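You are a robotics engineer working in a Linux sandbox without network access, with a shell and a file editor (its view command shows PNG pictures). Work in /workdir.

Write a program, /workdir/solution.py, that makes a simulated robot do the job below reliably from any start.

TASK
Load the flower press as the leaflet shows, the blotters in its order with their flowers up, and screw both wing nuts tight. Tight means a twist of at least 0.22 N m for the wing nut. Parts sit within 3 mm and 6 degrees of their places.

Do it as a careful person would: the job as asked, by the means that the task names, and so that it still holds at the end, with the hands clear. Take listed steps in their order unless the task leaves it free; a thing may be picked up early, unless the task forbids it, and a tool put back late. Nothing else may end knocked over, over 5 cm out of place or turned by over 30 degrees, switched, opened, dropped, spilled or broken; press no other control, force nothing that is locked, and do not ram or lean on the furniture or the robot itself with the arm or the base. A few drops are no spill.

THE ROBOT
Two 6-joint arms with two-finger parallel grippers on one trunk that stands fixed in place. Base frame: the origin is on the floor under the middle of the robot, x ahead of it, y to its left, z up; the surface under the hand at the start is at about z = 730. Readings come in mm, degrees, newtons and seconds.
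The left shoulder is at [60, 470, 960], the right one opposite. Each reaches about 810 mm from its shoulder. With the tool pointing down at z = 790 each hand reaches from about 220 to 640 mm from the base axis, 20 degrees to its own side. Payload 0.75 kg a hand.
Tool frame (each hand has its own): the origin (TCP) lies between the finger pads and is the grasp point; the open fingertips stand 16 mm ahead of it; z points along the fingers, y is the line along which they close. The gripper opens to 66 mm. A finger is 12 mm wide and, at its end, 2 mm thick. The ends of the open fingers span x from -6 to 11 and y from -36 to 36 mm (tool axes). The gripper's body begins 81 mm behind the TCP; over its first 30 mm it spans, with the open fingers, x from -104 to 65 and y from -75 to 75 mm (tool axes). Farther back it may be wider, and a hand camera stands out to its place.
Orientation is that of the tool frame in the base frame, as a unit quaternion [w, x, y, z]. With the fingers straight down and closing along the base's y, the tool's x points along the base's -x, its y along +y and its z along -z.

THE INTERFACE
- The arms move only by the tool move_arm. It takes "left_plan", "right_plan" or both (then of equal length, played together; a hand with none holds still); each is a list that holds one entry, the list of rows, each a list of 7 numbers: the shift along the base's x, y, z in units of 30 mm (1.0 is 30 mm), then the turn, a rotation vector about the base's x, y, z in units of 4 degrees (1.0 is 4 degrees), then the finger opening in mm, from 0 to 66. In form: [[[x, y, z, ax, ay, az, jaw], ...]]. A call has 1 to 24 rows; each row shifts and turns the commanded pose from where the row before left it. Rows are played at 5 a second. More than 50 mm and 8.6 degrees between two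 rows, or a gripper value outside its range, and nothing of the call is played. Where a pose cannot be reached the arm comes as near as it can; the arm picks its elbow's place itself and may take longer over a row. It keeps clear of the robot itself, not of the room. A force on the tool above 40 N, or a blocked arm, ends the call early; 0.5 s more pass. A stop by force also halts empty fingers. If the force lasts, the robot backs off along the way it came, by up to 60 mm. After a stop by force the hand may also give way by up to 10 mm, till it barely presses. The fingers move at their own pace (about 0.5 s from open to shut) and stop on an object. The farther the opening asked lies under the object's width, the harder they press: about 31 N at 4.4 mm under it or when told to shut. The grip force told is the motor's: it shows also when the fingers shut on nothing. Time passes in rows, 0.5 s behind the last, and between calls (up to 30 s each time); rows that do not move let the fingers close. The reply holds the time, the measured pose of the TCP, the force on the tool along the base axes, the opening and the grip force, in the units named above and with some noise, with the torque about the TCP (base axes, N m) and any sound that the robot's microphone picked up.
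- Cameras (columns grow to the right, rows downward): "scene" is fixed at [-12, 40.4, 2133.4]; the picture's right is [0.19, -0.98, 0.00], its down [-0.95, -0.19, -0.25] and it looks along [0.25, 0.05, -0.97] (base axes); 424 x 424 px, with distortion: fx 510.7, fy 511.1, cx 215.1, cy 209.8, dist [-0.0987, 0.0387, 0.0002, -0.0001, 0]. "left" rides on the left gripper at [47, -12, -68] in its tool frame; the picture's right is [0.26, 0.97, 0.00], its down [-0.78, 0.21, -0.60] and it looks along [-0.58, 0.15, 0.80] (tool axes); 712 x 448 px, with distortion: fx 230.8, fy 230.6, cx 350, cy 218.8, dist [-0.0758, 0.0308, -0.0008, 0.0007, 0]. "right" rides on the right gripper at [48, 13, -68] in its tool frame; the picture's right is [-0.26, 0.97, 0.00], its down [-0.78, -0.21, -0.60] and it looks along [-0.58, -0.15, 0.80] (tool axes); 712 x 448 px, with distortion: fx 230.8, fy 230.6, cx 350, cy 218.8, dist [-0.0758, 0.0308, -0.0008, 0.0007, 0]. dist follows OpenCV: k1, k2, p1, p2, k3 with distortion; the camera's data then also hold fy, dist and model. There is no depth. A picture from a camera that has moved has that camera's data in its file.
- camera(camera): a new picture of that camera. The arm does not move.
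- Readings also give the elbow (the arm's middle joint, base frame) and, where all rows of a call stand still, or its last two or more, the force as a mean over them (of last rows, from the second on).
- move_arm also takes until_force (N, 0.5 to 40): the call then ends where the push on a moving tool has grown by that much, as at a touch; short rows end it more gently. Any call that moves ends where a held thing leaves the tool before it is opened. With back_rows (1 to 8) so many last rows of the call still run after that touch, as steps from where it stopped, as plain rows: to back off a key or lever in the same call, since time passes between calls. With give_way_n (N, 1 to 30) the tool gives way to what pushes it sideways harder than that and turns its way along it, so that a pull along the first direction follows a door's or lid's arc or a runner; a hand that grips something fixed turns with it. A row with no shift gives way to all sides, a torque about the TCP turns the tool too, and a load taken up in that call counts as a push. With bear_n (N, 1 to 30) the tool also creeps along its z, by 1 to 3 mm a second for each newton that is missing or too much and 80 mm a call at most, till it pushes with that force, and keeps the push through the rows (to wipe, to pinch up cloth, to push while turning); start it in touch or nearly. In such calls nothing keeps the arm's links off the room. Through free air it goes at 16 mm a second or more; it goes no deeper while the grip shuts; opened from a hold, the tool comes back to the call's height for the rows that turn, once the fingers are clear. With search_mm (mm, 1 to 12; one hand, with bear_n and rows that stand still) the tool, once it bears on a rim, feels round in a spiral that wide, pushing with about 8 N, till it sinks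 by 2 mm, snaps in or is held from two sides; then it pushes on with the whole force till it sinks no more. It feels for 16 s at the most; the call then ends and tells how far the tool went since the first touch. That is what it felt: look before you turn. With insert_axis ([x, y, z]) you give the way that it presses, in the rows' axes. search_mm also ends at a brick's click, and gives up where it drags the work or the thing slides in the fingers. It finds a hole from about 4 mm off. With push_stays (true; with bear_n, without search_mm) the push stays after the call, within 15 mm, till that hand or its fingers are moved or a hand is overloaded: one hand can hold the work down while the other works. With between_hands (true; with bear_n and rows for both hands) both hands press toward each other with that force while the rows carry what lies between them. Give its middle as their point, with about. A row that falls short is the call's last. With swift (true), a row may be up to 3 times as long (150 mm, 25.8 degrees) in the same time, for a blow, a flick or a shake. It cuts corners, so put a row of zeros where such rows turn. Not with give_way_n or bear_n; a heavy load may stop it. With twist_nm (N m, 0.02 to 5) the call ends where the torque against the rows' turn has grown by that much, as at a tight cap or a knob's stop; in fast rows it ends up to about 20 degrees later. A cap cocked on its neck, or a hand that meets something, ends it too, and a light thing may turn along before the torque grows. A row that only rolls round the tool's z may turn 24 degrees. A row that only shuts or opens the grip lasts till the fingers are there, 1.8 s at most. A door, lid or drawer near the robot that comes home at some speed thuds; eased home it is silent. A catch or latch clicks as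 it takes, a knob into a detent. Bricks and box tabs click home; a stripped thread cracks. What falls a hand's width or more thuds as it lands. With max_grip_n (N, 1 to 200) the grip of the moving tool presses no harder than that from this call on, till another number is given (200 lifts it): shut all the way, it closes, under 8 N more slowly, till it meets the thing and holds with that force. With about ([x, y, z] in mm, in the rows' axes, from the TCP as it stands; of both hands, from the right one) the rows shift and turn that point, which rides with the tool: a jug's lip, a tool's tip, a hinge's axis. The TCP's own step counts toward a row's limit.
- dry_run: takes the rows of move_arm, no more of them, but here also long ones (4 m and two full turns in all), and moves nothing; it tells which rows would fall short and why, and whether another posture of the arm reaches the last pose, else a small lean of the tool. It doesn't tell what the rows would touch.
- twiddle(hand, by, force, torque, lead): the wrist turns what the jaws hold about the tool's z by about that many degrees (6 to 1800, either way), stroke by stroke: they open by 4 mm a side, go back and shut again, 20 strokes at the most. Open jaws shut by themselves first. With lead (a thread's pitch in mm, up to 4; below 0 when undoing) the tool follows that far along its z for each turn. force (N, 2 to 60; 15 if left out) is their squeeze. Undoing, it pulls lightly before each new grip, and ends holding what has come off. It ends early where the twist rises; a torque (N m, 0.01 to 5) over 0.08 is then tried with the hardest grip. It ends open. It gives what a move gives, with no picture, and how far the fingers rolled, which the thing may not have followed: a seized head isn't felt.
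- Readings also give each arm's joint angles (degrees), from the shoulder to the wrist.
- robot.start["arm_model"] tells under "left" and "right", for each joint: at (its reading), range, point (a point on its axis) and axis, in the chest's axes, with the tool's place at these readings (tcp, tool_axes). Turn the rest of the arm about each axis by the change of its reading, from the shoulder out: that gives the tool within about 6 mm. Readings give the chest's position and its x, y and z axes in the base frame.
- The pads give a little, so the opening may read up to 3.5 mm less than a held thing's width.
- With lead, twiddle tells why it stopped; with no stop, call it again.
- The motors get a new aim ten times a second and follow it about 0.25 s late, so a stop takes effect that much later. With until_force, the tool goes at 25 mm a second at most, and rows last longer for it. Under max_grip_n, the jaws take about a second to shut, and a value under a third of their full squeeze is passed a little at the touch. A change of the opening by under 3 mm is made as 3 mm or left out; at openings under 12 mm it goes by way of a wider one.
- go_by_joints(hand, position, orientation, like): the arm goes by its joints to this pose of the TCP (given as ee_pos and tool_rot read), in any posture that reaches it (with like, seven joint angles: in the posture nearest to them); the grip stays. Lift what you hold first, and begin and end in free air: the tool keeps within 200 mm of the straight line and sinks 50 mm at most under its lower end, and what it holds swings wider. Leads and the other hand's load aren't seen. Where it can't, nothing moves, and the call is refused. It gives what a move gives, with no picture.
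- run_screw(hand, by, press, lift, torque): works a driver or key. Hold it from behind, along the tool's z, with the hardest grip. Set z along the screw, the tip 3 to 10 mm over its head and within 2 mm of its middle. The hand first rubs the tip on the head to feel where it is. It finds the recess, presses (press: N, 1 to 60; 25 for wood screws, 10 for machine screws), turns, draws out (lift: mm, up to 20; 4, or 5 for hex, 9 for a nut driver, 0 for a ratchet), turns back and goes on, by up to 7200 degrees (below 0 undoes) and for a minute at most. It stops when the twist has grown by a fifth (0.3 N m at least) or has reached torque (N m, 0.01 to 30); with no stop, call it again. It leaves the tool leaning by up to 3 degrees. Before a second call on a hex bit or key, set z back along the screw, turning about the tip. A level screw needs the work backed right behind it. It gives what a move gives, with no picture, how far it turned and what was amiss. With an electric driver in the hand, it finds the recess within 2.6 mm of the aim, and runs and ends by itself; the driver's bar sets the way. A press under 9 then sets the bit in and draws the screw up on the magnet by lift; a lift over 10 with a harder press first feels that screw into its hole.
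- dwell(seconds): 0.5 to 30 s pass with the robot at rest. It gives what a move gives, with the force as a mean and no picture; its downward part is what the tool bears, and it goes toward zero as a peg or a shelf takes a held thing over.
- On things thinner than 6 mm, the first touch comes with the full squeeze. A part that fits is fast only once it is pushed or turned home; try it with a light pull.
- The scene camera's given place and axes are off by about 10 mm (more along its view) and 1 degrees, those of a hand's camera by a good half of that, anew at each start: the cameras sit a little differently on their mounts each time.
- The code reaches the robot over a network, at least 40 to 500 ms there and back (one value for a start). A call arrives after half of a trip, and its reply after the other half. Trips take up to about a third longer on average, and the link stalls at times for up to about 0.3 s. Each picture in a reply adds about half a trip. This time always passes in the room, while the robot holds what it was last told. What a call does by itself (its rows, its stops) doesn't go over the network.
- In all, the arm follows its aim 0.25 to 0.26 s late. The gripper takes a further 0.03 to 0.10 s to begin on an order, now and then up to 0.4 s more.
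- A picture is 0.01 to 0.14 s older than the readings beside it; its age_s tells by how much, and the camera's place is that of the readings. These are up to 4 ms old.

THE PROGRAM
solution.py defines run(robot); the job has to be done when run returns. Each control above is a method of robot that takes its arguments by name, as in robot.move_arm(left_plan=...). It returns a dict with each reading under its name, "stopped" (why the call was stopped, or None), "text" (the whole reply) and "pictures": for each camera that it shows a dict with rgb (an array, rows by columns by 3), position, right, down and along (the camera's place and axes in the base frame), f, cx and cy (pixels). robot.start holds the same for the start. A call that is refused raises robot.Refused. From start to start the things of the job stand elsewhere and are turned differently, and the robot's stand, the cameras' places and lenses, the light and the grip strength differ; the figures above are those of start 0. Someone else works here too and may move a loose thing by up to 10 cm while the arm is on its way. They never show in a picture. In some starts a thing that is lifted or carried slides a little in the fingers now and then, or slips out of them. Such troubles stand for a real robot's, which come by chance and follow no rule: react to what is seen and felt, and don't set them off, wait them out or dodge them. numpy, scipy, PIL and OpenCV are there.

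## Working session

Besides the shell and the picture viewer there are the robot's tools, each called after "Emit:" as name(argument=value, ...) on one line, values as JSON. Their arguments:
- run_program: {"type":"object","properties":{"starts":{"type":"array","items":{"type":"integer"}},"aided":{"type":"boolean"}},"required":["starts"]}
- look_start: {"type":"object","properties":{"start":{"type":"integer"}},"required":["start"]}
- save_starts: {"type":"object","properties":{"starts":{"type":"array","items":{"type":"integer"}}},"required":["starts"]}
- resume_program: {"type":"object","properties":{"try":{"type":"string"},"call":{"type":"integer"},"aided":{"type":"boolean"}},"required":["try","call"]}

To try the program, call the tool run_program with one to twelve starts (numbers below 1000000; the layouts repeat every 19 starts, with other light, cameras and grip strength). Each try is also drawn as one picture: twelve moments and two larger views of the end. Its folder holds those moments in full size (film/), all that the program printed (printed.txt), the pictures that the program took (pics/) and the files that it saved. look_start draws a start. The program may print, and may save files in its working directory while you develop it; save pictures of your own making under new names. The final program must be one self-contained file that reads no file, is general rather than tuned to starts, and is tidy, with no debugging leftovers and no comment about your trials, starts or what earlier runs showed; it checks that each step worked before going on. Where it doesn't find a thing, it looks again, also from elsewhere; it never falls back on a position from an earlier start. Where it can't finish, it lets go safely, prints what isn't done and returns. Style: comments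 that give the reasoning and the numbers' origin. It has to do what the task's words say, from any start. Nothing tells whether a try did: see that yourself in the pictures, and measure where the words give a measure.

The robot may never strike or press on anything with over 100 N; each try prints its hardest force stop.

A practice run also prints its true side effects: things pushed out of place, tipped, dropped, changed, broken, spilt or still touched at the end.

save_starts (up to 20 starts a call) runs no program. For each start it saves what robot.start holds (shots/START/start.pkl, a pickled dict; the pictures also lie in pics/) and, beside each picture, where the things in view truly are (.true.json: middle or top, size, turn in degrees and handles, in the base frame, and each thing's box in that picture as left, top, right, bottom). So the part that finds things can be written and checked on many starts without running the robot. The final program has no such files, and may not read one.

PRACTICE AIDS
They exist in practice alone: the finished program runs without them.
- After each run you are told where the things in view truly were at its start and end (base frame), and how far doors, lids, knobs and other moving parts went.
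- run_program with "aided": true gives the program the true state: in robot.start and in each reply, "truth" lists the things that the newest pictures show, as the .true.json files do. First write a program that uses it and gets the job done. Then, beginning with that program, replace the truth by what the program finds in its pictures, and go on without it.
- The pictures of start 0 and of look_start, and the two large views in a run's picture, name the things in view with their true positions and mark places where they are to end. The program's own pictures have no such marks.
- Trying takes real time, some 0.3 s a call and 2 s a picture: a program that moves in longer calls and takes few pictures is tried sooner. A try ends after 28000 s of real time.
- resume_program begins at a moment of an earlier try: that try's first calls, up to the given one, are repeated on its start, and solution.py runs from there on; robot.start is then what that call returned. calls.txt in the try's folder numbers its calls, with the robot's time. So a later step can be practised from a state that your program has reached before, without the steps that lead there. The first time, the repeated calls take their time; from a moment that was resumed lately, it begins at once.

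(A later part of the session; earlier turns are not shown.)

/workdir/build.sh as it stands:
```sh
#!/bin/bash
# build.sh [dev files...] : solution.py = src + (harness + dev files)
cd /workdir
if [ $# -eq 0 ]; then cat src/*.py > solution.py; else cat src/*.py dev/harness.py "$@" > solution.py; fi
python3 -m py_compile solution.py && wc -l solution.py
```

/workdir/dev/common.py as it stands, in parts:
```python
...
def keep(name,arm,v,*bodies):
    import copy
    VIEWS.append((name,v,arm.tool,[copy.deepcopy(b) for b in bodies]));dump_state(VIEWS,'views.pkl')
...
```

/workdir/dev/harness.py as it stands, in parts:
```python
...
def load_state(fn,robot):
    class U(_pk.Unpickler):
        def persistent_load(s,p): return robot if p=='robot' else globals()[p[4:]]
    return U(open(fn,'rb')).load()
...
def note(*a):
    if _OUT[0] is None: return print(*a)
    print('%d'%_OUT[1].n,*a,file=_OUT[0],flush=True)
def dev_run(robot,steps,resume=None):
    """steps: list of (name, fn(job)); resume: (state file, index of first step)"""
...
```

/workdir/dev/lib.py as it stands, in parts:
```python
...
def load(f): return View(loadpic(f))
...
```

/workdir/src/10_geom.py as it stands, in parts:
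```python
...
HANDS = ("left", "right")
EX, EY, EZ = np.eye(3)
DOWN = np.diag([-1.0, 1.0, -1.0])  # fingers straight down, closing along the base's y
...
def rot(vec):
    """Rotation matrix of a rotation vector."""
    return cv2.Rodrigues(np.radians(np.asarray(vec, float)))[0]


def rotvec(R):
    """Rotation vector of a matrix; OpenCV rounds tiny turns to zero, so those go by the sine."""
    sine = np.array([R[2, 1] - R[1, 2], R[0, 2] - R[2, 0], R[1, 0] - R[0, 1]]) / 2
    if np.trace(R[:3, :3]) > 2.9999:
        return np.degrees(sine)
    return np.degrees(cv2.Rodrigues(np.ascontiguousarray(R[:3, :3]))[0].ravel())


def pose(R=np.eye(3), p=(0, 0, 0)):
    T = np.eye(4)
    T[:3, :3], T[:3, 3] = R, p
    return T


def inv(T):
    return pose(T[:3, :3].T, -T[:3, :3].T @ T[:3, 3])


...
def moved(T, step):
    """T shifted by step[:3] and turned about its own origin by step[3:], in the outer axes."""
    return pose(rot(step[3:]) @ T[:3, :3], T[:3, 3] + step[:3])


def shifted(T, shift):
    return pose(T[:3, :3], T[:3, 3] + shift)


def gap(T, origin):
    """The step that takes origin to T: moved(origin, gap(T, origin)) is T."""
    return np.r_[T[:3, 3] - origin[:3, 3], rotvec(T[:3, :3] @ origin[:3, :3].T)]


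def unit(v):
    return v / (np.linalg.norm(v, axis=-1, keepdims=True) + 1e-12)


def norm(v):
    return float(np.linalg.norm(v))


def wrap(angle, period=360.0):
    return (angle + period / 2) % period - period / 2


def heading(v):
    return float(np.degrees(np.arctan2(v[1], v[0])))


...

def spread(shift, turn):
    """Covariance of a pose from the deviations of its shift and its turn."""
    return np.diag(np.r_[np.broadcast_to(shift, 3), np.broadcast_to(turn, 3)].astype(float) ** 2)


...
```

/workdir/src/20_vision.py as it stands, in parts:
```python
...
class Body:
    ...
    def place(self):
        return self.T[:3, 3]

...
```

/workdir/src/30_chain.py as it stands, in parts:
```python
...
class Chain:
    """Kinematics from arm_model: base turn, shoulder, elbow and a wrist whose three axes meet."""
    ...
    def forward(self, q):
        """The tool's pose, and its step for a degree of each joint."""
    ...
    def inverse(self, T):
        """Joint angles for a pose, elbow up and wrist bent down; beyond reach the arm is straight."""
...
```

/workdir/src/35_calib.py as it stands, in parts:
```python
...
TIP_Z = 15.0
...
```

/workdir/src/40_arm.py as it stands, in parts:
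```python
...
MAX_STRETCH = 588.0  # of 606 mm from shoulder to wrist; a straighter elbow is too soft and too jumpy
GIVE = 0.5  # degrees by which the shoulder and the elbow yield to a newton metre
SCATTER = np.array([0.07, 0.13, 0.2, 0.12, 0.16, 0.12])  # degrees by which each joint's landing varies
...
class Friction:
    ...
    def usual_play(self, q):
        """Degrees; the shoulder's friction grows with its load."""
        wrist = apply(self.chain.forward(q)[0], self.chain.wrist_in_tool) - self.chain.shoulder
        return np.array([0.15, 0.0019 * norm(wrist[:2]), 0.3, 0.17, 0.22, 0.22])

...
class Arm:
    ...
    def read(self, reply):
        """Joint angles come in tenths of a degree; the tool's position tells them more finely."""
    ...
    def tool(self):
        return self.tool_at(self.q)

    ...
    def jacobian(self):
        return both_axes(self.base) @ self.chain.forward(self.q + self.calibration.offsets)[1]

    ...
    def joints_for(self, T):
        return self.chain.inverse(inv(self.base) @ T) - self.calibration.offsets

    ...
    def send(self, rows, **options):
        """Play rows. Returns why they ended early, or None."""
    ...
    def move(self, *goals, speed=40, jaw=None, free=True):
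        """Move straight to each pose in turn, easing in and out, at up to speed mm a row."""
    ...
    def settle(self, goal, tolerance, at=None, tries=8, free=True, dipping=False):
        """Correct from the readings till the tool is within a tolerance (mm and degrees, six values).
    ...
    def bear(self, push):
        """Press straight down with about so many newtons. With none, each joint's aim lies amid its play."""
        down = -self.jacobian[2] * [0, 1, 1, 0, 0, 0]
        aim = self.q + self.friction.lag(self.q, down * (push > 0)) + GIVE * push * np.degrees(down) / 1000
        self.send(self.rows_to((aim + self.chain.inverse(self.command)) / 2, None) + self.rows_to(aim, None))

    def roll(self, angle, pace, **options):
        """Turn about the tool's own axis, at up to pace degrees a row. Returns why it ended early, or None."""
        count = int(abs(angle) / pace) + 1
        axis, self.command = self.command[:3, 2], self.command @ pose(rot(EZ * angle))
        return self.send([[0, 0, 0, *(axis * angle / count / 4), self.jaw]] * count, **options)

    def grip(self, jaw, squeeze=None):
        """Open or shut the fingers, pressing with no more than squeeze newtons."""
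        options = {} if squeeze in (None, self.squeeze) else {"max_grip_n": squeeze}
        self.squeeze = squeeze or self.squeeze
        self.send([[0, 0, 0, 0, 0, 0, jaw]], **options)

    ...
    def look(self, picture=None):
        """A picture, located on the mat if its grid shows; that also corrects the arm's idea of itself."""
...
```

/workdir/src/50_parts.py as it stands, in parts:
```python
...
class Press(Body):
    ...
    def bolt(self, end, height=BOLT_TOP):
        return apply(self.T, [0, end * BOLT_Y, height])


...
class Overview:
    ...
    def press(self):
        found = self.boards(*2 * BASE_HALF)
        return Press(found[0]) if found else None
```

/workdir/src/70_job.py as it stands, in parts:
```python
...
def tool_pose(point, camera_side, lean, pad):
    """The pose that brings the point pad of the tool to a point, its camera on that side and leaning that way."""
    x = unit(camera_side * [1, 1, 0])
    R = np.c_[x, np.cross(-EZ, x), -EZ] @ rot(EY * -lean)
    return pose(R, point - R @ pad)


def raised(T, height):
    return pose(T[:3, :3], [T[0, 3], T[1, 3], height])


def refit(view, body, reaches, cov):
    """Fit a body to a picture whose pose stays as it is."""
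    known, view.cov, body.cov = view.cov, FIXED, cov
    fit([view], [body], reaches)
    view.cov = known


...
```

```bash
cd /workdir; cat runs/023_start1/out.txt | cut -c1-220
```

```text
442 ===== strokes t=0
446    open [15.12 76.61 64.24] -29.2 71 71 True in hand [-3.33 -0.92 18.2 ] 0.3 press [17.92  0.96] 2.2 71
454 settled 0.6
456 bear [ 0.6  0.1 15.2] [-0.21  0.02  0.02]
457 stroke 0 None 180.4 [-2.2  2.1 11.9] [-0.12  0.08  0.13] 34.6 [15.12 77.04 63.14] [ 0.57  0.59  2.67 -0.91 -2.83 -1.14]
461    open [13.16 77.86 63.95] 151.1 64 65 True in hand [ 1.11 -1.15 20.05] -1.4 press [16.44  2.05] 2.4 71
462 settled 0.9
464 bear [-0.4  2.4 12.5] [-0.25  0.08  0.06]
465 stroke 1 None 180.9 [-0.5  0.4  9. ] [-0.14 -0.1   0.08] 34.6 [10.1  77.51 62.26] [ 0.48  0.37  2.83 -0.69 -2.81 -0.91]
469    open [ 9.15 79.2  63.6 ] -28.7 66 69 True in hand [ 4.22 -0.7  20.33] -0.8 press [13.31  3.51] 2.9 72
477 settled 1.1
479 bear [ 1.4 -1.8 16.2] [-0.09  0.19  0.09]
480 stroke 2 None 180.4 [ 0.3 -1.2 11. ] [-0.21  0.    0.1 ] 34.6 [ 9.43 79.38 62.1 ] [ 0.47  0.63  2.82 -0.72 -2.38 -1.02]
484    open [ 7.39 80.36 63.1 ] 151.8 64 65 True in hand [ 3.11 -1.17 20.03] 0.6 press [11.97  4.68] 3.3 72
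488 settled 1.0
490 bear [ 2.3 -1.6 15.6] [-0.06  0.19  0.1 ]
491 stroke 3 None 180.7 [ 4.  -3.3 10.1] [-0.02 -0.08  0.1 ] 34.6 [ 7.1  80.85 61.91] [ 0.59  0.71  2.75 -0.72 -2.24 -0.9 ]
495    open [ 4.57 82.62 62.49] -28.3 67 70 True in hand [ 2.72 -1.15 19.91] 0.6 press [8.59 6.83] 2.9 72
503 settled 1.2
505 bear [ 0.4 -0.6 14. ] [-0.16  0.16  0.03]
506 stroke 4 None 180.0 [ 3.8 -2.   8.5] [ 0.04 -0.09  0.04] 34.6 [ 4.32 83.9  61.15] [ 0.71  0.62  2.76 -0.56 -2.2  -1.23]
510    open [ 1.3  84.86 61.85] 152.2 62 66 True in hand [ 3.28 -1.47 19.  ] 0.4 press [7.02 9.27] 4.2 72
518 settled 1.1
520 bear [ 1.5 -2.4 16.5] [-0.1   0.16  0.05]
521 stroke 5 None 180.4 [ 2.1 -1.1  9.7] [-0.06 -0.15  0.04] 34.6 [ 1.25 85.95 60.25] [ 0.56  0.69  2.68 -0.64 -2.32 -1.11]
525    open [-1.17 85.75 61.43] -27.3 60 71 True in hand [ 2.32 -1.55 18.35] 0.6 press [ 5.15 10.17] 4.6 72
531 settled 0.8
533 bear [ 1.4 -2.3 14.7] [-0.03  0.21  0.07]
534 stroke 6 None 180.5 [ 2.5 -1.4 12.3] [ 0.14 -0.1   0.05] 34.6 [-1.59 85.78 60.03] [ 0.52  0.7   2.74 -0.63 -2.73 -1.1 ]
538    open [-4.64 86.24 60.93] 152.7 53 65 True in hand [ 1.99 -2.17 19.68] 0.7 press [ 2.85 10.81] 5.5 72
546 settled 0.9
548 bear [ 0.9 -1.8 15.3] [-0.04  0.21  0.03]
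549 stroke 7 None 180.5 [ 0.8 -1.7 12. ] [-0.24  0.    0.09] 34.6 [-5.3  85.94 59.69] [ 0.58  0.85  2.54 -0.77 -2.34 -1.04]
553    open [-7.27 86.82 60.42] -27.4 58 71 True in hand [ 1.85 -1.05 18.78] 0.3 press [ 0.97 11.43] 6.1 71
559 settled 0.6
561 bear [ 2.8 -3.  13.5] [-0.08  0.21  0.03]
562 stroke 8 None 180.9 [ 2.4 -2.4  8.3] [ 0.07 -0.17  0.06] 34.6 [-7.4  86.98 59.01] [ 0.65  0.67  2.69 -0.78 -2.43 -0.8 ]
566    open [-11.01  88.65  59.85] 152.6 54 66 True in hand [ 2.98 -1.19 19.18] 0.6 press [-2.57 13.3 ] 6.2 72
572 settled 0.9
574 bear [ 1.  -2.2 15.2] [0.   0.17 0.04]
575 stroke 9 None 180.8 [ 2.8 -3.   9.7] [ 0.02 -0.14  0.02] 34.6 [-10.84  89.79  58.55] [ 0.61  0.72  2.68 -0.68 -2.25 -0.58]
579    open [-13.42  90.74  59.3 ] -27.8 59 71 True in hand [ 2.8  -1.   17.72] 0.4 press [-5.2 15.3] 6.0 72
586 settled 1.0
588 bear [ 1.7 -2.1 15.7] [-0.09  0.2   0.05]
  [589 move_arm] stopped in row 8 (left hand): the torque grew by the amount asked; the commanded pose is now the measured one
589 stroke 10 stopped in row 8 (left hand): the torque grew by the amount asked; the commanded pose is now the measured one 58.8 [-1.   1.2 -0.3] [-0.09 -0.25 -0.24] 34.6 [-13.48  90.64  58.97] [-0. -0.  0.  0. -0. -0.]
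590    snug [-13.41  90.62  59.02] -85.1 46 53 True in hand [ 0.25  0.21 22.44] 1.6 press [-5.65 15.45] 6.1 43
590 saved after strokes
590 ===== steps t=879
592 5 [ 1.3 -0.3 21.2] [0.08 0.1  0.04] [-12.77  90.9   58.84] [ 0.2   2.06  1.06  0.4  -0.3  -1.73]
594 10 [ 4.9 -5.4 22.2] [ 0.1  -0.11  0.09] [-14.91  93.3   49.41] [ 0.25  2.39  1.15  0.08  0.4  -1.24]
  [595 move_arm] stops so far: 1, the hardest at 49 N | stopped in row 2 (left hand): the force on the tool passed its limit at 49 N (the readings are from after the stop); the commanded pose is now the measured one
  [596 move_arm] stops so far: 1, the hardest at 49 N
596 15 [-1.3  2.2 -0.3] [ 0.11 -0.16 -0.01] [-14.62  93.41  48.36] [ 0.01 -0.02  0.06  0.   -0.12  0.  ]
  [597 move_arm] stops so far: 1, the hardest at 49 N
  [598 move_arm] stops so far: 1, the hardest at 49 N
598 step 0 -39.6 -1.3 [ 0.12 -0.19  0.19] [ 0.3  1.2 -0.5] [ 0.14 -0.18  0.15] 31.6
599    step [-13.63  92.77  59.33] -87.5 39 50 True in hand [-1.33  0.03 11.49] 0.9 press [-8.7  17.12] 4.0 38
  [600 move_arm] stops so far: 1, the hardest at 49 N
  [601 move_arm] stops so far: 1, the hardest at 49 N
601 step 1 -43.3 -1.5 [ 0.04 -0.24  0.21] [-1.3  2.9 -0.2] [ 0.1  -0.2   0.16] 31.6
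602    step [-13.37  93.61  59.57] -91.0 38 50 True in hand [-1.16 -0.02 11.3 ] 1.1 press [-13.01  17.64] 0.5 38
  [603 move_arm] stops so far: 1, the hardest at 49 N
  [604 move_arm] stops so far: 1, the hardest at 49 N
604 step 2 -47.6 -1.09 [ 0.15 -0.18  0.09] [ 0.2  2.2 -0.3] [ 0.07 -0.18  0.11] 31.6
605    step [-13.2   94.    59.71] -95.1 39 50 True in hand [-1.03 -0.1  11.11] 1.1 press [-18.15  18.07] -3.6 37
  [606 move_arm] stops so far: 1, the hardest at 49 N
  [607 move_arm] stops so far: 1, the hardest at 49 N
607 step 3 -51.1 -1.49 [ 0.19 -0.15  0.23] [ 0.9 -0.5  0. ] [ 0.18 -0.15  0.2 ] 31.6
608    step [-12.88  94.2   59.71] -98.6 40 50 True in hand [-0.94 -0.1  11.05] 1.1 press [-22.26  18.62] -7.0 37
  [609 move_arm] stops so far: 1, the hardest at 49 N
  [610 move_arm] stops so far: 1, the hardest at 49 N
610 step 4 -56.0 -0.49 [0.41 0.15 0.04] [0.9 0.3 1.7] [0.34 0.14 0.06] 31.6
611    step [-13.49  93.86  59.75] -103.5 38 50 True in hand [-0.96 -0.09 11.03] 1.1 press [-29.08  19.37] -11.8 36
  [612 move_arm] stops so far: 1, the hardest at 49 N
  [613 move_arm] stops so far: 1, the hardest at 49 N
613 step 5 -60.1 -0.29 [ 0.31 -0.01  0.04] [-0.2 -1.   0.7] [0.24 0.01 0.  ] 31.6
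614    step [-15.18  92.27  59.74] -108.0 40 50 True in hand [-0.86 -0.06 11.06] 0.7 press [-36.29  19.07] -16.0 36
  [615 move_arm] stops so far: 1, the hardest at 49 N
  [616 move_arm] stops so far: 1, the hardest at 49 N
616 step 6 -64.7 0.41 [ 0.22 -0.18  0.06] [-2.7  1.6 -0.8] [ 0.11 -0.18  0.03] 31.6
617    step [-16.89  91.17  59.64] -112.9 37 50 True in hand [-0.94  0.05 11.16] 0.5 press [-43.92  20.05] -20.6 36
617 saved after steps
```

```bash
cd /workdir
cat > tmp/t33.py <<'E'
exec(open('/workdir/dev/lib.py').read())
for f in ('011_start1/s00_begin','011_start1/s08_board','016_start1/s10_w2','017_start1/s12_stand','019_start1/s13_regrasp','019_start1/s15_turn','023_start1/s16_strokes'):
    j=load_state('runs/'+f+'.pkl',None);a=j.arms[0];print(f,a.friction.state.T.ravel(),a.q)
a=j.arms[0];print(a.jacobian[:3],a.friction.usual_play(a.q))
E
python3 tmp/t33.py; grep -h "commanded pose\|out of reach" runs/011_start1/out.txt runs/016_start1/out.txt runs/017_start1/out.txt runs/019_start1/out.txt | cut -c1-200
```

```text
011_start1/s00_begin [ 0.18 -0.41  0.36 -0.05 -1.08  0.12  0.99  0.91  1.23  1.    1.17  0.96] [ 16.75   5.32 109.48  -0.08  65.18 -73.1 ]
011_start1/s08_board [-0.05 -0.26  1.68 -0.52 -1.5  -1.09  0.71  0.95  0.77  0.4   0.48  0.41] [  7.27 -11.06 123.15  -5.42  67.15 -83.  ]
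016_start1/s10_w2 [-0.1  -0.22  1.61 -0.58 -1.52 -1.21  0.71  0.93  0.75  0.4   0.41  0.41] [  7.29 -10.78 122.48  -5.01  67.77 -83.  ]
017_start1/s12_stand [ 0.41 -0.99  0.92  0.34 -0.56  0.22  0.72  0.93  0.77  0.43  0.45  0.4 ] [ 75.18  49.57  68.88 -68.52  81.69  82.5 ]
019_start1/s13_regrasp [ 0.03 -1.51  2.32  0.65 -2.02 -1.24  0.71  0.92  0.77  0.41  0.46  0.4 ] [52.41 41.97 57.06 -5.68 81.65 39.55]
019_start1/s15_turn [ 0.29 -1.51  2.65 -0.28 -3.46 -0.85  0.72  0.92  0.79  0.43  0.47  0.4 ] [  49.35   38.34   78.45   -5.54   64.84 -160.3 ]
023_start1/s16_strokes [ 0.05 -0.38  1.05  0.58 -1.49 -1.44  0.69  0.93  0.78  0.44  0.54  0.41] [ 50.26  33.65  88.33  -4.57  59.18 -36.99]
[[-6.16 -1.64 -4.13 -2.24 -2.31  0.  ]
 [-5.38  1.77  4.64 -1.99  2.61 -0.  ]
 [ 0.07 -8.19 -4.44  0.05  0.03 -0.  ]] [0.15 0.89 0.3  0.17 0.22 0.22]
```

```bash
cd /workdir; cat > tmp/t34.py <<'E'
exec(open('/workdir/dev/lib.py').read())
D=pickle.load(open('runs/023_start1/log.pkl','rb'));j=load_state('runs/019_start1/s15_turn.pkl',None);a=j.arms[0];cmd=a.command;ch=a.chain;hand='left'
for n,(name,k,r) in enumerate(D['log'][:40]):
    if name!='move_arm': continue
    for row in k[hand+'_plan'][0]: cmd=moved(cmd,np.r_[np.array(row[:3])*30,np.array(row[3:6])*4])
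    q=np.array(r[hand+'_joint angles'],float)[ch.used];T,J=ch.forward(q)
    print(443+n,len(k[hand+'_plan'][0]),q,wrap(ch.inverse(cmd)-q),gap(cmd,T),r['left_opening'])
print()
for d in ('runs/011_start1',):
  D=pickle.load(open(d+'/log.pkl','rb'));st=D['start']
  for hand in HANDS[:1]:
    ch=Chain(st,hand);cmd=pose(DOWN,st[hand+'_ee_pos']);last=None
    for n,(name,k,r) in enumerate(D['log']):
        if name!='move_arm' or hand+'_plan' not in k: continue
        for row in k[hand+'_plan'][0]: cmd=moved(cmd,np.r_[np.array(row[:3])*30,np.array(row[3:6])*4])
        q=np.array(r[hand+'_joint angles'],float)[ch.used];T,J=ch.forward(q)
        if last is None or abs(q-last).max()>12: print(n,q,wrap(ch.inverse(cmd)-q),gap(cmd,T))
        last=q
E
python3 tmp/t34.py
```

```text
443 2 [  49.1   38.2   78.2   -5.5   64.7 -160.6] [ 0.54 -1.37  2.9  -0.32 -3.33 -0.55] [-4.52 -1.21 -1.65 -1.22 -1.23 -1.53] 34.6
444 1 [  49.1   38.2   78.6   -5.4   64.5 -160.6] [ 0.54 -1.37  2.5  -0.42 -3.13 -0.55] [-3.19 -2.23  0.24 -1.31 -1.43 -1.56] 49.7
445 9 [49.5 38.1 79.9 -6.3 63.2 20.3] [ 0.12 -1.26  1.18  0.51 -1.73 -1.49] [-0.95 -3.43  5.2  -1.61 -0.66 -1.53] 49.7
447 1 [49.6 37.1 80.1 -6.7 61.6 20.9] [ 0.02 -1.55  1.72  0.26 -1.92 -1.29] [-0.97 -0.97  5.49 -1.42 -0.84 -1.39] 49.7
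448 1 [49.6 37.2 80.7 -6.8 61.8 21.4] [-0.02  0.26  1.45  0.7  -1.58 -1.83] [-4.27  1.56 -9.13 -0.2   0.73 -1.62] 49.7
449 1 [49.6 37.3 80.8 -6.7 61.7 21.4] [-0.    0.22  0.81  0.93 -1.52 -2.  ] [-2.5  -1.82 -5.9  -0.79  0.48 -1.69] 49.7
450 1 [49.6 37.3 80.5 -6.5 61.7 21.4] [-0.05  0.24  0.55  0.89 -1.47 -2.04] [-1.23 -2.49 -4.85 -0.9   0.32 -1.7 ] 49.7
451 1 [49.6 37.3 80.4 -6.4 61.7 21.4] [-0.13  0.31  0.71  0.94 -1.31 -2.08] [-1.89 -0.84 -6.22 -0.63  0.6  -1.62] 49.7
452 1 [49.5 37.6 80.1 -5.9 62.3 20.8] [-0.11  0.05  1.04  0.54 -1.8  -1.52] [-0.82 -0.51 -5.37 -0.79  0.04 -1.3 ] 49.7
453 1 [49.5 37.6 80.  -5.9 62.5 20.8] [-0.26 -0.59  0.91  0.7  -1.62 -1.67] [ 0.88 -1.24  0.72 -1.31 -0.24 -1.21] 49.7
454 1 [49.2 37.6 79.9 -5.7 62.5 20.8] [-0.03 -0.11  0.95  0.51 -1.49 -1.69] [-1.32 -0.81 -3.6  -0.71  0.06 -1.54] 49.7
455 1 [49.3 37.6 79.9 -5.8 62.6 20.9] [-0.13 -0.11  0.95  0.61 -1.59 -1.79] [-0.71 -0.68 -3.63 -0.84  0.07 -1.5 ] 34.6
456 2 [49.3 37.6 80.  -5.8 62.4 20.9] [-0.02  1.17  1.72  0.53 -1.45 -1.57] [ -6.75   5.21 -18.07   0.84   1.45  -1.41] 34.6
457 23 [  48.7   38.2   79.1   -4.4   63.7 -159.5] [ 0.6   0.56  2.64 -0.9  -2.84 -1.14] [ -6.75   3.54 -16.74   0.77  -0.2   -2.38] 34.6
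458 2 [  48.4   38.4   78.5   -3.4   64.8 -160.6] [ 0.35 -0.93  1.63 -0.44 -2.75 -0.47] [ 0.12 -3.07  0.51 -1.32 -1.57 -1.18] 34.6
459 1 [  48.3   38.4   78.    -3.2   65.1 -160.6] [ 0.45 -0.93  2.13 -0.64 -3.05 -0.47] [-1.29 -1.87 -1.78 -1.05 -1.57 -1.38] 49.7
460 9 [48.6 38.4 79.1 -4.4 63.8 20.5] [ 0.13 -0.92  1.01  0.59 -1.66 -1.61] [-1.05 -3.63  3.17 -1.49 -0.52 -1.57] 49.7
462 1 [49.1 38.2 79.  -5.  64.2 20.9] [ 0.02 -1.69  1.43  0.69 -1.6  -1.91] [-1.25 -2.49  7.75 -1.75 -0.6  -1.72] 49.7
463 1 [49.2 38.1 79.1 -5.1 64.4 21.1] [-0.08 -1.59  1.33  0.79 -1.8  -2.11] [-0.2  -2.91  7.31 -1.95 -0.64 -1.79] 34.6
464 2 [49.2 38.  79.2 -5.  64.3 21.1] [-0.02  1.19  1.74  0.55 -1.57 -1.84] [ -6.58   4.96 -18.3    0.74   1.44  -1.66] 34.6
465 23 [  48.7   38.8   78.2   -3.8   65.5 -159.8] [ 0.5   0.38  2.76 -0.68 -2.87 -0.91] [ -6.63   3.92 -15.86   0.56  -0.12  -1.91] 34.6
466 2 [  48.2   39.    77.6   -2.6   66.7 -160.8] [ 0.46 -0.96  1.63 -0.55 -2.92 -0.84] [ 0.18 -3.9   0.52 -1.39 -1.76 -1.69] 34.6
467 1 [  48.2   39.    77.5   -2.6   66.5 -160.9] [ 0.46 -0.96  1.73 -0.55 -2.72 -0.74] [-0.66 -2.94  0.11 -1.16 -1.57 -1.58] 49.7
468 9 [48.5 39.  78.  -3.5 65.4 19.6] [ 0.15 -0.95  1.21  0.38 -1.52 -1.27] [-1.62 -2.07  2.43 -1.17 -0.48 -1.32] 49.7
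470 3 [48.7 38.3 78.5 -3.6 65.5 19.2] [ 0.29 -1.55  1.56  0.17 -1.38 -1.37] [-2.8  -1.57  5.99 -1.12 -0.68 -1.65] 49.7
471 1 [49.1 38.  78.9 -4.1 65.5 19.3] [ 0.1  -1.4   1.51  0.41 -1.82 -1.39] [-1.31 -2.06  4.8  -1.52 -0.71 -1.41] 49.7
472 1 [49.1 38.  79.1 -4.4 65.3 19.4] [ 0.07  0.2   1.53  0.32 -1.85 -1.39] [-3.43  1.23 -8.89 -0.28  0.29 -1.42] 49.7
473 1 [49.1 38.  79.3 -4.6 65.  19.4] [ 0.23 -0.71  1.5   0.31 -1.77 -1.29] [-3.03 -1.35 -0.96 -0.92 -0.3  -1.5 ] 49.7
474 1 [49.4 38.  79.4 -5.  64.9 19.5] [ 0.03 -1.59  1.58  0.56 -1.9  -1.36] [-1.06 -2.25  6.13 -1.77 -0.72 -1.27] 49.7
475 1 [49.4 37.9 79.5 -5.  64.7 19.7] [-0.16 -1.57  1.58  0.32 -1.83 -1.45] [ 0.54 -0.38  6.   -1.54 -0.82 -1.27] 49.7
476 1 [49.4 37.8 79.5 -5.  64.7 19.7] [-0.08 -1.54  1.73  0.28 -2.   -1.31] [-0.14 -0.54  5.09 -1.52 -0.85 -1.25] 49.7
477 1 [49.4 37.8 79.5 -5.  64.7 19.8] [-0.06 -1.37  1.79  0.24 -2.07 -1.38] [-0.51 -0.2   3.33 -1.37 -0.76 -1.37] 49.7
478 1 [49.3 37.8 79.6 -5.1 64.6 19.7] [ 0.04 -1.37  1.69  0.34 -1.97 -1.28] [-1.23 -1.14  3.77 -1.43 -0.7  -1.32] 34.6
479 2 [49.3 37.7 79.7 -5.2 64.5 19.8] [ 0.01  1.24  2.07  0.5  -1.71 -1.56] [ -7.8    6.16 -20.11   0.94   1.57  -1.45] 34.6
480 23 [  48.9   38.3   79.    -4.    65.1 -160.7] [ 0.43  0.63  2.79 -0.74 -2.4  -1.02] [ -7.7    6.38 -17.96   1.16   0.34  -1.97] 34.6
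481 2 [  48.7   38.5   78.7   -3.4   65.9 -161.2] [ 0.14 -0.89  1.67 -0.23 -2.64 -0.96] [ 0.47 -1.66 -0.23 -1.3  -1.26 -1.35] 34.6
482 1 [  48.6   38.5   78.6   -3.2   66.  -161.4] [ 0.24 -0.89  1.77 -0.43 -2.74 -0.76] [ 0.17 -1.65 -0.66 -1.18 -1.41 -1.34] 49.7

0 [ 41.7 -15.6 118.9   0.   77.5  41.6] [ 0.08 -0.71  0.99  0.14 -1.47  0.2 ] [-0.54 -0.68 -1.77 -0.9  -0.8   0.15]
3 [24.1 16.6 87.5  0.  76.5 23.9] [-0.19  0.36 -0.51  0.13 -0.41 -0.05] [ 3.89 -0.67 -0.14 -0.34 -0.46  0.17]
6 [ 16.7   5.3 109.5   0.   65.2 -73.1] [ 0.04 -1.    0.77 -0.22 -1.43 -0.09] [ 1.23  0.11  2.66 -0.28 -1.65 -0.22]
19 [ 32.5  -6.6 146.6  -7.2  38.6 -56.2] [ 0.27  1.04  0.8  -0.82 -2.42  1.19] [ 0.18 -0.37 -6.41 -0.16 -0.68  0.07]
21 [ 32.6   5.1 149.2  -8.7  24.2 -54.1] [-0.1   1.6   0.11 -0.57 -1.85  0.6 ] [ 0.63 -0.1  -6.26 -0.12 -0.11  0.06]
34 [ 32.   -6.  144.5  -7.5  40.3 -55.3] [ 0.39  0.51  0.69 -0.83 -1.96 -0.15] [ 0.47 -0.87 -4.2  -0.09 -0.79 -1.34]
36 [ 58.7  32.6  88.1  -7.3  60.4 -29.2] [ 0.45  0.44  0.12  0.11 -0.8  -1.08] [-2.99 -3.14 -4.26 -0.18  0.08 -1.55]
38 [ 50.9  42.3  71.3  -6.4  66.8 -37.9] [ 0.1   0.16  1.18  0.08 -1.23 -1.51] [-2.72  1.23 -7.07  0.12  0.27 -1.69]
54 [ 50.9  38.9  68.8  -6.7  72.2 -38.4] [ 0.26 -1.97  0.93 -0.07 -1.   -0.99] [-0.58 -2.92 13.26 -1.45 -1.25 -1.38]
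56 [  7.1 -10.8 122.6  -5.   67.7 -82.8] [-0.14 -0.85  2.03 -0.59 -1.4  -1.44] [-5.73  3.13 -5.52  0.5  -0.16 -1.63]
103 [ 18.7  18.7 111.5  -5.2  51.9 -71.9] [-0.11  0.63  1.33 -0.48 -1.82 -1.11] [-3.55  2.94 -9.37  0.27  0.16 -1.44]
110 [ 18.8  18.1 110.   -5.   52.2 -71.8] [ 0.23 -1.08  1.01 -0.97 -1.35 -0.49] [ 0.57  0.69  3.27  0.21 -1.53 -1.41]
112 [ 58.6  31.8  87.9  -6.6  61.7 -30. ] [ 0.5   0.22  0.47 -0.15 -0.87 -0.74] [-3.29 -1.85 -3.93 -0.05 -0.11 -1.39]
114 [ 50.6  42.7  70.4  -4.8  68.6 -38.7] [ 0.21 -0.07  1.44 -0.09 -1.49 -1.05] [-3.02  0.93 -6.3  -0.02 -0.02 -1.4 ]
129 [ 50.6  39.9  67.5  -4.6  74.8 -39.2] [ 0.46 -2.07  1.47 -0.24 -1.39 -0.8 ] [-2.16 -2.91 11.38 -1.38 -1.35 -1.44]
131 [  7.3 -10.8 122.8  -4.9  67.7 -83. ] [-0.18 -1.09  2.32 -0.86 -1.67 -1.04] [-6.19  4.22 -5.68  0.69 -0.45 -1.32]
176 [ 15.5  31.8  89.5  -5.1  61.7 -74.5] [-0.09  0.15  1.68 -0.43 -1.84 -1.37] [-3.78  2.88 -8.59  0.23  0.05 -1.64]
186 [ 58.6  32.1  86.8  -6.1  62.5 -29.8] [ 0.45 -0.    1.07 -0.13 -1.53 -0.7 ] [-3.54 -1.   -4.86 -0.32 -0.22 -1.35]
188 [ 50.8  42.4  70.7  -5.4  68.1 -37.4] [ 0.07  0.1   1.49  0.18 -1.41 -1.49] [-3.43  1.96 -8.1   0.09  0.4  -1.6 ]
203 [ 23.5   5.7 130.   -5.3  44.6 -66.8] [ 0.19  1.13  1.38 -0.59 -2.21 -0.59] [ -4.43   1.84 -10.73   0.36   0.23  -1.35]
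212 [ 23.6   6.4 129.1  -5.5  45.2 -66. ] [ 0.38 -0.01  0.69 -0.95 -1.68 -0.16] [ 0.99 -0.58 -2.32  0.1  -1.11 -1.34]
214 [ 59.2  32.1  88.4  -7.4  60.2 -28.4] [ 0.46  0.74  0.03 -0.07 -0.71 -0.9 ] [-2.76 -2.57 -6.13  0.14  0.07 -1.46]
216 [ 50.3  40.1  75.2  -4.1  62.4 -38.9] [ 0.32  0.36  1.21 -0.09 -1.26 -1.02] [-4.34  0.85 -8.95  0.34  0.18 -1.46]
227 [  7.3 -11.1 123.2  -5.4  67.2 -83. ] [-0.2  -0.7   1.86 -0.61 -1.42 -1.2 ] [-4.75  3.33 -5.44  0.51 -0.21 -1.36]
```

```bash
cd /workdir; cat > tmp/t34.py <<'E'
exec(open('/workdir/dev/lib.py').read())
for d,hand,a,b in (('runs/011_start1','left',18,40),('runs/011_start1','right',0,100),('runs/011_start17','left',0,45)):
    print(d,hand)
    D=pickle.load(open(d+'/log.pkl','rb'));st=D['start']
    ch=Chain(st,hand);cmd=pose(DOWN,st[hand+'_ee_pos']);last=None
    for n,(name,k,r) in enumerate(D['log']):
        if name!='move_arm' or hand+'_plan' not in k: continue
        for row in k[hand+'_plan'][0]: cmd=moved(cmd,np.r_[np.array(row[:3])*30,np.array(row[3:6])*4])
        q=np.array(r[hand+'_joint angles'],float)[ch.used];T,J=ch.forward(q)
        if a<=n<=b: print(n,len(k[hand+'_plan'][0]),[x for x in k if 'plan' not in x],q,gap(cmd,T),r[hand+'_opening'])
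E
python3 tmp/t34.py
```

```text
runs/011_start1 left
19 11 [] [ 32.5  -6.6 146.6  -7.2  38.6 -56.2] [ 0.18 -0.37 -6.41 -0.16 -0.68  0.07] 65.9
21 5 [] [ 32.6   5.1 149.2  -8.7  24.2 -54.1] [ 0.63 -0.1  -6.26 -0.12 -0.11  0.06] 65.9
22 1 [] [ 32.5   5.6 148.7  -8.6  24.6 -55.1] [ 3.63 -2.9  -4.45 -0.36 -0.66  0.04] 65.9
24 3 [] [ 32.3  11.  148.6  -8.3  19.6 -55. ] [ 3.22 -1.46 -7.29 -0.52 -0.58  0.4 ] 65.9
25 1 [] [ 32.2  11.6 148.1  -8.2  19.4 -54.8] [ 4.84 -2.02 -6.24 -0.59 -0.89  0.16] 65.9
26 1 [] [ 32.   11.6 148.   -7.7  19.2 -56.2] [-2.03  1.26 -7.15  0.23 -0.14  0.1 ] 65.9
27 1 [] [ 32.   11.6 148.1  -7.7  19.6 -55.5] [-0.91  0.79 -5.54 -0.05 -0.49  0.11] 65.9
28 1 [] [ 32.   11.6 148.1  -7.7  19.6 -55.4] [-2.31  0.61 -8.    0.2  -0.26 -0.94] 65.9
29 1 [] [ 32.   11.6 148.1  -7.7  19.6 -55.4] [-2.82  0.71 -8.16  0.26 -0.23 -1.27] 65.9
30 1 [] [ 32.   11.6 148.1  -7.7  19.6 -55.4] [-3.19  0.9  -8.3   0.3  -0.2  -1.4 ] 65.9
31 1 [] [ 32.   11.6 148.1  -7.7  19.6 -55.4] [-3.55  1.08 -8.45  0.33 -0.17 -1.53] 65.9
32 1 [] [ 32.   11.6 148.1  -7.7  19.7 -55.4] [-3.63  1.03 -8.61  0.3  -0.22 -1.65] 65.9
33 1 ['max_grip_n'] [ 32.   11.6 148.2  -7.6  19.6 -55.6] [-3.11  0.89 -8.42  0.33 -0.26 -1.54] 51.3
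34 6 [] [ 32.   -6.  144.5  -7.5  40.3 -55.3] [ 0.47 -0.87 -4.2  -0.09 -0.79 -1.34] 51.3
36 12 [] [ 58.7  32.6  88.1  -7.3  60.4 -29.2] [-2.99 -3.14 -4.26 -0.18  0.08 -1.55] 51.3
38 8 [] [ 50.9  42.3  71.3  -6.4  66.8 -37.9] [-2.72  1.23 -7.07  0.12  0.27 -1.69] 51.3
40 1 [] [ 50.9  42.3  71.4  -6.5  66.7 -38.3] [-2.83 -0.74  5.79 -0.77 -0.65 -1.83] 51.3
runs/011_start1 right
9 5 [] [59.7  7.9 92.   0.  80.8 59.4] [-1.95 -2.19  0.84  1.24 -0.54 -0.36] 65.9
10 3 [] [59.7  7.9 92.1  0.  80.8 59.4] [-1.73 -1.81  1.35  1.33 -0.59 -0.36] 65.9
12 9 [] [40.6 35.5 57.  -0.1 88.9 40.4] [ 2.87 -0.58 -0.76  0.86 -0.63 -0.34] 65.9
13 3 [] [40.5 35.5 57.   0.  88.7 40.3] [ 1.98 -0.61 -0.74  0.65 -0.54 -0.34] 65.9
15 18 [] [ 37.2  17.3  92.    0.6  70.1 -52.7] [ 0.35 -1.3   4.04  0.79 -1.53 -0.09] 65.9
16 3 [] [ 37.2  17.3  92.1   0.6  70.1 -52.7] [ 0.76 -0.99  4.54  0.85 -1.61 -0.09] 65.9
18 9 [] [ 16.6 -10.  122.1  -0.6  66.2 -72.4] [-0.79 -2.81 -3.92 -0.06 -1.07 -0.41] 65.9
57 9 [] [ 31.2   9.4 126.    0.4  43.6 -58. ] [-1.11  0.41 -8.44 -0.1  -0.47 -0.23] 65.9
59 5 [] [ 31.7  17.7 127.   -0.3  34.3 -57.3] [ 1.45  1.62 -6.79  0.15 -0.91 -0.33] 65.9
60 1 [] [ 31.7  17.8 126.7  -0.4  34.  -56.7] [ 4.69  1.89 -5.34  0.51 -1.02 -0.64] 65.9
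62 3 [] [ 31.7  21.4 126.9   0.4  29.9 -57.7] [-1.42 -0.53 -8.31 -0.17 -0.36 -0.24] 65.9
63 1 [] [ 31.3  21.6 127.    0.4  30.1 -57.8] [-1.11 -1.9  -7.74 -0.37 -0.33 -0.63] 65.9
64 1 ['max_grip_n'] [ 31.2  21.6 127.   -0.1  30.3 -57.2] [-1.26 -0.3  -7.73 -0.06 -0.38 -0.35] 51.3
65 6 [] [ 31.3   9.2 124.6  -0.9  45.4 -55.5] [ 4.82  3.31  2.09  0.85 -1.72 -0.01] 51.3
67 12 [] [ 60.3  39.6  73.7   0.2  66.  -28.8] [-0.96  4.98 -1.74  0.78 -0.45 -0.45] 51.3
69 9 [] [ 53.   51.8  53.    0.5  75.4 -35.8] [ 2.31  2.81  0.57  1.29 -0.97 -0.44] 51.3
71 3 [] [ 52.5  51.   53.    1.4  74.  -36.3] [ 2.52  2.56 14.98  1.97 -1.39 -0.3 ] 51.3
72 3 [] [ 52.2  50.4  55.1   2.1  73.2 -36.9] [ 2.38  2.95 13.21  1.59 -1.34 -0.3 ] 51.3
73 1 [] [ 52.2  50.4  55.1   2.2  72.8 -37. ] [ 3.18  3.71 15.43  2.05 -1.55 -0.27] 51.3
74 1 [] [ 52.2  50.3  55.1   2.2  72.8 -37. ] [ 3.25  3.43 14.38  2.12 -1.53 -0.24] 51.3
75 1 [] [ 52.2  50.2  55.4   2.4  72.3 -37.2] [ 3.65  2.56 14.83  1.86 -1.51 -0.35] 51.3
76 1 [] [ 52.1  50.1  55.5   2.4  72.2 -37.3] [ 3.25  2.41 14.16  1.82 -1.56 -0.34] 51.3
77 1 [] [ 52.   50.   55.8   2.4  72.1 -37.3] [ 0.95  5.22 14.64  1.99 -1.59 -0.26] 51.3
78 1 [] [ 52.4  49.8  56.    2.4  71.9 -37.3] [ 1.37  4.65 13.63  1.91 -1.53 -0.3 ] 51.3
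79 1 [] [ 52.3  49.8  56.3   2.4  71.6 -37.1] [ 3.76  0.54  4.7   1.04 -1.13 -0.59] 51.3
80 1 [] [ 52.   49.8  56.3   2.4  71.6 -37.3] [ 3.93  3.97 15.03  1.96 -1.96 -0.16] 51.3
81 1 [] [ 52.   49.8  56.3   2.4  71.6 -37.2] [ 1.03  5.93 13.41  1.94 -1.79  0.02] 51.3
82 1 [] [ 52.1  49.7  56.3   2.4  71.4 -37.4] [ 0.44  4.21  8.59  1.4  -1.45  0.03] 51.3
83 6 [] [ 52.1  50.2  56.4   2.4  71.1 -37.4] [-0.53  0.97 -3.6   0.25 -0.4  -0.18] 51.3
85 4 [] [ 52.1  49.6  56.6   2.5  70.8 -37.3] [ 2.94  4.12 16.51  1.9  -1.79 -0.1 ] 51.3
87 1 [] [ 52.1  49.5  56.8   2.2  71.1 -37.4] [-1.2   3.23  5.01  1.01 -1.03 -0.23] 51.3
88 1 [] [ 52.2  49.5  56.8   2.2  71.1 -37.2] [ 1.84  6.65 14.33  2.16 -1.88 -0.22] 51.3
89 5 [] [ 52.3  49.5  56.9   2.3  70.9 -37.2] [ 1.02  1.72 -1.02  0.64 -0.75 -0.29] 51.3
91 4 [] [ 52.3  48.4  56.8   2.3  71.  -37.2] [ 2.55  4.33 16.08  2.2  -1.79 -0.26] 51.3
93 3 [] [ 52.2  48.3  57.5   2.3  69.8 -37.7] [ 0.8  -1.01 -4.28  0.22 -0.52 -0.36] 51.3
94 3 [] [ 52.2  48.8  58.3   2.3  69.3 -37.8] [ 1.32 -0.3  -4.94  0.28 -0.38 -0.68] 51.3
95 6 [] [ 52.2  49.9  58.4   2.4  69.2 -37.8] [ 1.04  1.41 -1.76  0.51 -0.7  -0.44] 51.3
97 9 [] [ 52.   53.1  59.8   3.   64.  -38.6] [ 1.11 -1.04 -7.42  0.39 -0.39 -0.72] 51.3
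99 1 [] [ 51.8  53.   60.    3.   63.6 -38.6] [-0.86 -0.31 -7.47  0.16 -0.2  -0.5 ] 65.9
100 7 [] [ 51.8  46.9  54.1   2.7  76.3 -37.6] [ 2.07  3.75 18.98  2.3  -2.06 -0.3 ] 65.9
runs/011_start17 left
9 5 [] [ 29.7 -13.6 117.4   0.1  77.1  29.7] [-0.68 -0.04  0.5  -0.44 -1.26 -0.07] 66.0
10 3 [] [ 29.8 -13.8 117.6   0.1  77.   29.8] [ 0.18  0.02  0.55 -0.39 -1.17 -0.07] 66.0
12 9 [] [17.4 21.5 80.   0.  79.5 17.3] [ 2.   -0.22  1.46 -0.04 -0.88 -0.18] 66.0
13 3 [] [17.4 21.7 79.9  0.  79.5 17.3] [ 1.57 -0.09  2.55 -0.07 -0.98 -0.18] 66.0
15 18 [] [  9.8  10.3 102.6  -0.2  67.3 -80.2] [ 1.23  1.84  4.86 -0.29 -2.15 -0.22] 66.0
16 3 [] [  9.8  10.3 102.7  -0.2  67.3 -80.2] [ 1.77  1.74  5.34 -0.31 -2.25 -0.22] 66.0
19 11 [] [  4.   -3.9 143.4  -4.1  37.9 -86.8] [ 0.34 -0.58 -4.91 -0.06 -0.46  0.12] 66.0
21 5 [] [  4.2   7.9 144.6  -3.8  26.  -86.3] [-1.24  0.61 -4.84  0.14 -0.21  0.3 ] 66.0
23 3 [] [  3.8  13.5 144.2  -4.6  21.4 -85.9] [ 3.84 -0.02 -3.03  0.05 -0.82 -0.01] 66.0
24 1 ['max_grip_n'] [  3.8  13.7 143.9  -4.3  21.6 -86.6] [ 2.78  0.38 -2.77  0.12 -0.94  0.4 ] 51.2
25 6 [] [  3.8  -3.  141.1  -4.6  41.7 -86.6] [ 5.8  -1.05  1.83  0.07 -1.73  0.1 ] 51.2
27 12 [] [ 45.1  24.  101.7  -4.8  54.7 -44.7] [ 2.59 -4.97  1.07 -0.57 -0.85  0.29] 51.2
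29 9 [] [ 38.2  35.4  83.4  -4.1  60.6 -51.8] [ 0.4  -1.38 -3.09 -0.28 -0.49  0.1 ] 51.2
31 1 [] [ 38.2  36.   83.5  -4.1  60.5 -51.6] [ 2.11 -0.23 -0.29 -0.25 -0.96  0.17] 51.2
32 1 [] [ 38.2  36.   83.4  -4.5  60.4 -51.6] [ 7.04 -4.85 16.92 -1.78 -2.58 -0.07] 51.2
33 1 [] [ 38.2  35.5  83.4  -4.4  60.1 -51.6] [ 4.93 -4.25 14.97 -1.54 -2.11  0.16] 51.2
34 1 [] [ 38.2  35.5  83.6  -4.5  60.1 -51.6] [ 1.15 -1.13  4.67 -0.52 -0.99  0.07] 51.2
35 5 [] [ 38.2  36.2  83.7  -4.4  60.1 -51.6] [ 0.94 -1.47 -1.88 -0.16 -0.59  0.02] 51.2
37 10 [] [ 38.2  40.8  84.8  -4.7  54.5 -51.2] [-0.   -3.04 -2.88 -0.58 -0.85 -0.25] 51.2
39 1 [] [ 38.2  40.7  85.3  -4.6  53.7 -51.5] [ 0.39 -2.82 -1.58 -0.25 -0.63  0.04] 66.0
40 7 [] [ 38.1  31.2  81.6  -4.6  67.2 -52. ] [ 4.81 -4.2  15.77 -1.59 -2.23  0.44] 66.0
42 16 [] [ -11.1   -0.4  111.4   -5.2   68.8 -100.6] [ 3.18  1.65  7.12  0.48 -2.16  0.03] 66.0
```

```bash
cd /workdir
sed -i 's/^GIVE = 0.5 /GIVE = 0.25 /' src/40_arm.py
python3 - <<'E'
s=open('/workdir/src/10_geom.py').read()
s=s.replace('''def spread(shift, turn):''','''def to_quaternion(R):
    half = np.radians(rotvec(R)) / 2
    return [float(np.cos(norm(half))), *map(float, unit(half) * np.sin(norm(half)))]


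def spread(shift, turn):''')
open('/workdir/src/10_geom.py','w').write(s)
E
cat > dev/exp14.py <<'E'
def rd(arm): 
    r=arm.reply;h=arm.hand;return np.array(r[h+'_contact_force']),np.array(r[h+'_ft_torque'])
def seen(j,arm,tag):
    nut=j.nut;v=j.look(arm);T=nut.T;best=[]
    refit(v,j.press,(10,5,2),spread([3,3,0.05],[0.03,0.03,2]))
    for d in (0,-8,8):
        nut.T=pose(rot(EZ*(heading(T[:3,0])+d)),j.press.bolt(1,j.z));refit(v,nut,(6,3,2),spread([1.5,1.5,.7],[.5,.5,8]));best.append((nut.seen,d,nut.T))
        if nut.share>.8: break
    nut.seen,_,nut.T=max(best,key=lambda b:b[:2]);keep(tag,arm,v,nut)
    note('  ',tag,nut.place,'%.1f'%heading(nut.T[:3,0]),nut.seen,nut.expected,v.locked,'in hand',(inv(arm.tool)@nut.T)[:3,3],'%.1f'%wrap(heading(nut.T[:3,0])-heading(arm.tool[:3,0]),180),'press',j.press.place[:2],'%.1f'%heading(j.press.T[:3,0]),j.press.seen)
def lagnow(arm): return wrap(arm.chain.inverse(arm.command)-arm.q)
def sync(j):
    arm=j.arms[0];j.z=59;arm.friction.state[:,0]=[0.1,-0.4,0.4,0,-1.1,0];arm.friction.cov[:,0,0]=.3
    arm.grip(50);arm.move(raised(arm.tool,120));note(lagnow(arm),arm.friction.state[:,0])
    for k in range(2):
        like=[0.]*7
        for i,u in enumerate(arm.chain.used): like[u]=float(arm.q[i])
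        t=arm.reply['time'];q=arm.q
        r=j.robot.go_by_joints(hand='left',position=[float(x) for x in arm.command[:3,3]],orientation=to_quaternion(arm.command[:3,:3]),like=like);arm.read(r)
        note('gbj',r['time']-t,r['stopped'],arm.q-q,lagnow(arm))
        arm.move(shifted(arm.tool,10*EZ));note('up',lagnow(arm),arm.friction.state[:,0])
        arm.move(shifted(arm.tool,-10*EZ));note('down',lagnow(arm),arm.friction.state[:,0])
    for a in (150,-150):
        arm.bear(0);T=arm.tool;arm.roll(-a,22);note('roll',gap(arm.tool,T),lagnow(arm))
def hub(j):
    arm=j.arms[0];nut=j.nut;seen(j,arm,'above')
    goals=[pose(rot(EZ*(heading(nut.T[:3,0])+90+s-25)),nut.place)@tool_pose(np.array([0,0,4.]),EX,0,np.array([0,0,TIP_Z])) for s in (0,180)]
    goal=min(goals,key=lambda T:abs(arm.joints_for(T)[5]-70));note(arm.joints_for(goal))
    arm.move(shifted(goal,30*EZ));seen(j,arm,'over');arm.move(goal,speed=10);m=arm.settle(goal,(1,1,1.5,1.5,1.5,5));seen(j,arm,'open')
    arm.bear(0);arm.grip(0,31);note(arm.opening);seen(j,arm,'shut')
def steps_(j):
    arm=j.arms[0];nut=j.nut;h=inv(arm.tool)@nut.T
    for P in (4,8):
        arm.bear(P);arm.send([[0,0,0,0,0,0,0]]*4);note(P,*rd(arm),(arm.tool@h)[:3,3],lagnow(arm))
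    for k in range(26):
        q=arm.q[5];arm.roll(5.9,2);a=rd(arm);arm.send([[0,0,0,0,0,0,0]]*4);nut.T=moved(nut.T,np.array([0,0,0,0,0,-3]))
        note('step',k,'%.1f'%arm.q[5],lagnow(arm)[5].round(2),a[1][2],*rd(arm),arm.opening);seen(j,arm,'step')
        if abs(rd(arm)[1][2])>.5 or heading(j.press.T[:3,0])<-6: break
def run(robot):
    steps=[None]*17+[('sync',sync),('hub',hub),('steps',steps_)]
    dev_run(robot,steps,'/workdir/runs/023_start1/s16_strokes.pkl')
E
./build.sh dev/common.py dev/exp14.py
```

```text
1450 solution.py
```

Emit:
resume_program(try="023_start1", call=590)

```text
start 1: the program ran to its end; ended at 953 s after 54 calls; force stops 0; side effects: press nut0 is still touched; picture: runs/024_start1/film.png
truly, at the start (base frame, mm): corrugated card middle [256.0, 310.0, 751.0], turned -90.0 degrees; white blotter middle [339.0, -250.0, 751.0], turned -90.0 degrees; corrugated card middle [422.0, 310.0, 751.0], turned -90.0 degrees; pink blotter middle [504.0, -250.0, 751.0], turned -90.0 degrees; corrugated card middle [256.0, -250.0, 751.0], turned -90.0 degrees; blue blotter middle [339.0, 310.0, 751.0], turned -90.0 degrees; corrugated card middle [505.0, 310.0, 751.0], turned -90.0 degrees; press top board middle [422.0, -250.0, 755.0], turned -90.0 degrees; washer middle [275.0, 145.0, 748.0], turned -90.0 degrees; washer middle [275.0, -85.0, 748.0], turned -90.0 degrees; wing nut middle [229.0, 60.0, 746.0], turned 161.0 degrees; wing nut middle [472.0, 39.0, 746.0], turned 166.0 degrees; press base middle [400.0, 30.0, 774.0], turned -90.0 degrees; green craft board middle [380.0, 30.0, 739.0], turned -90.0 degrees; flower press leaflet middle [701.0, -51.0, 863.0], turned -94.0 degrees
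truly, at the end (base frame, mm): corrugated card middle [368.0, 47.0, 759.0], turned -89.0 degrees; white blotter middle [366.0, 45.0, 763.0], turned -89.0 degrees; corrugated card middle [367.0, 47.0, 766.0], turned -89.0 degrees; pink blotter middle [367.0, 45.0, 770.0], turned -89.0 degrees; corrugated card middle [366.0, 46.0, 781.0], turned -89.0 degrees; blue blotter middle [367.0, 47.0, 778.0], turned -89.0 degrees; corrugated card middle [367.0, 47.0, 774.0], turned -89.0 degrees; press top board middle [367.0, 46.0, 789.0], turned -89.0 degrees; washer middle [365.0, 122.0, 797.0], turned -89.0 degrees; washer middle [369.0, -29.0, 797.0], turned -90.0 degrees; wing nut middle [365.0, 123.0, 808.0], turned 138.0 degrees; wing nut middle [470.0, 40.0, 746.0], turned 165.0 degrees; press base middle [367.0, 47.0, 774.0], turned -89.0 degrees; green craft board middle [380.0, 30.0, 739.0], turned -90.0 degrees; flower press leaflet middle [701.0, -51.0, 863.0], turned -94.0 degrees; teal painting shirt middle [472.0, -729.0, 762.0], its own corners (two of the hem, then the upper outer ends) [[551.0, -725.0, 731.0], [479.0, -733.0, 731.0], [423.0, -631.0, 731.0], [527.0, -806.0, 731.0]], the middle of its top edge [388.0, -707.0, 735.0], 20% lying open
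done
```

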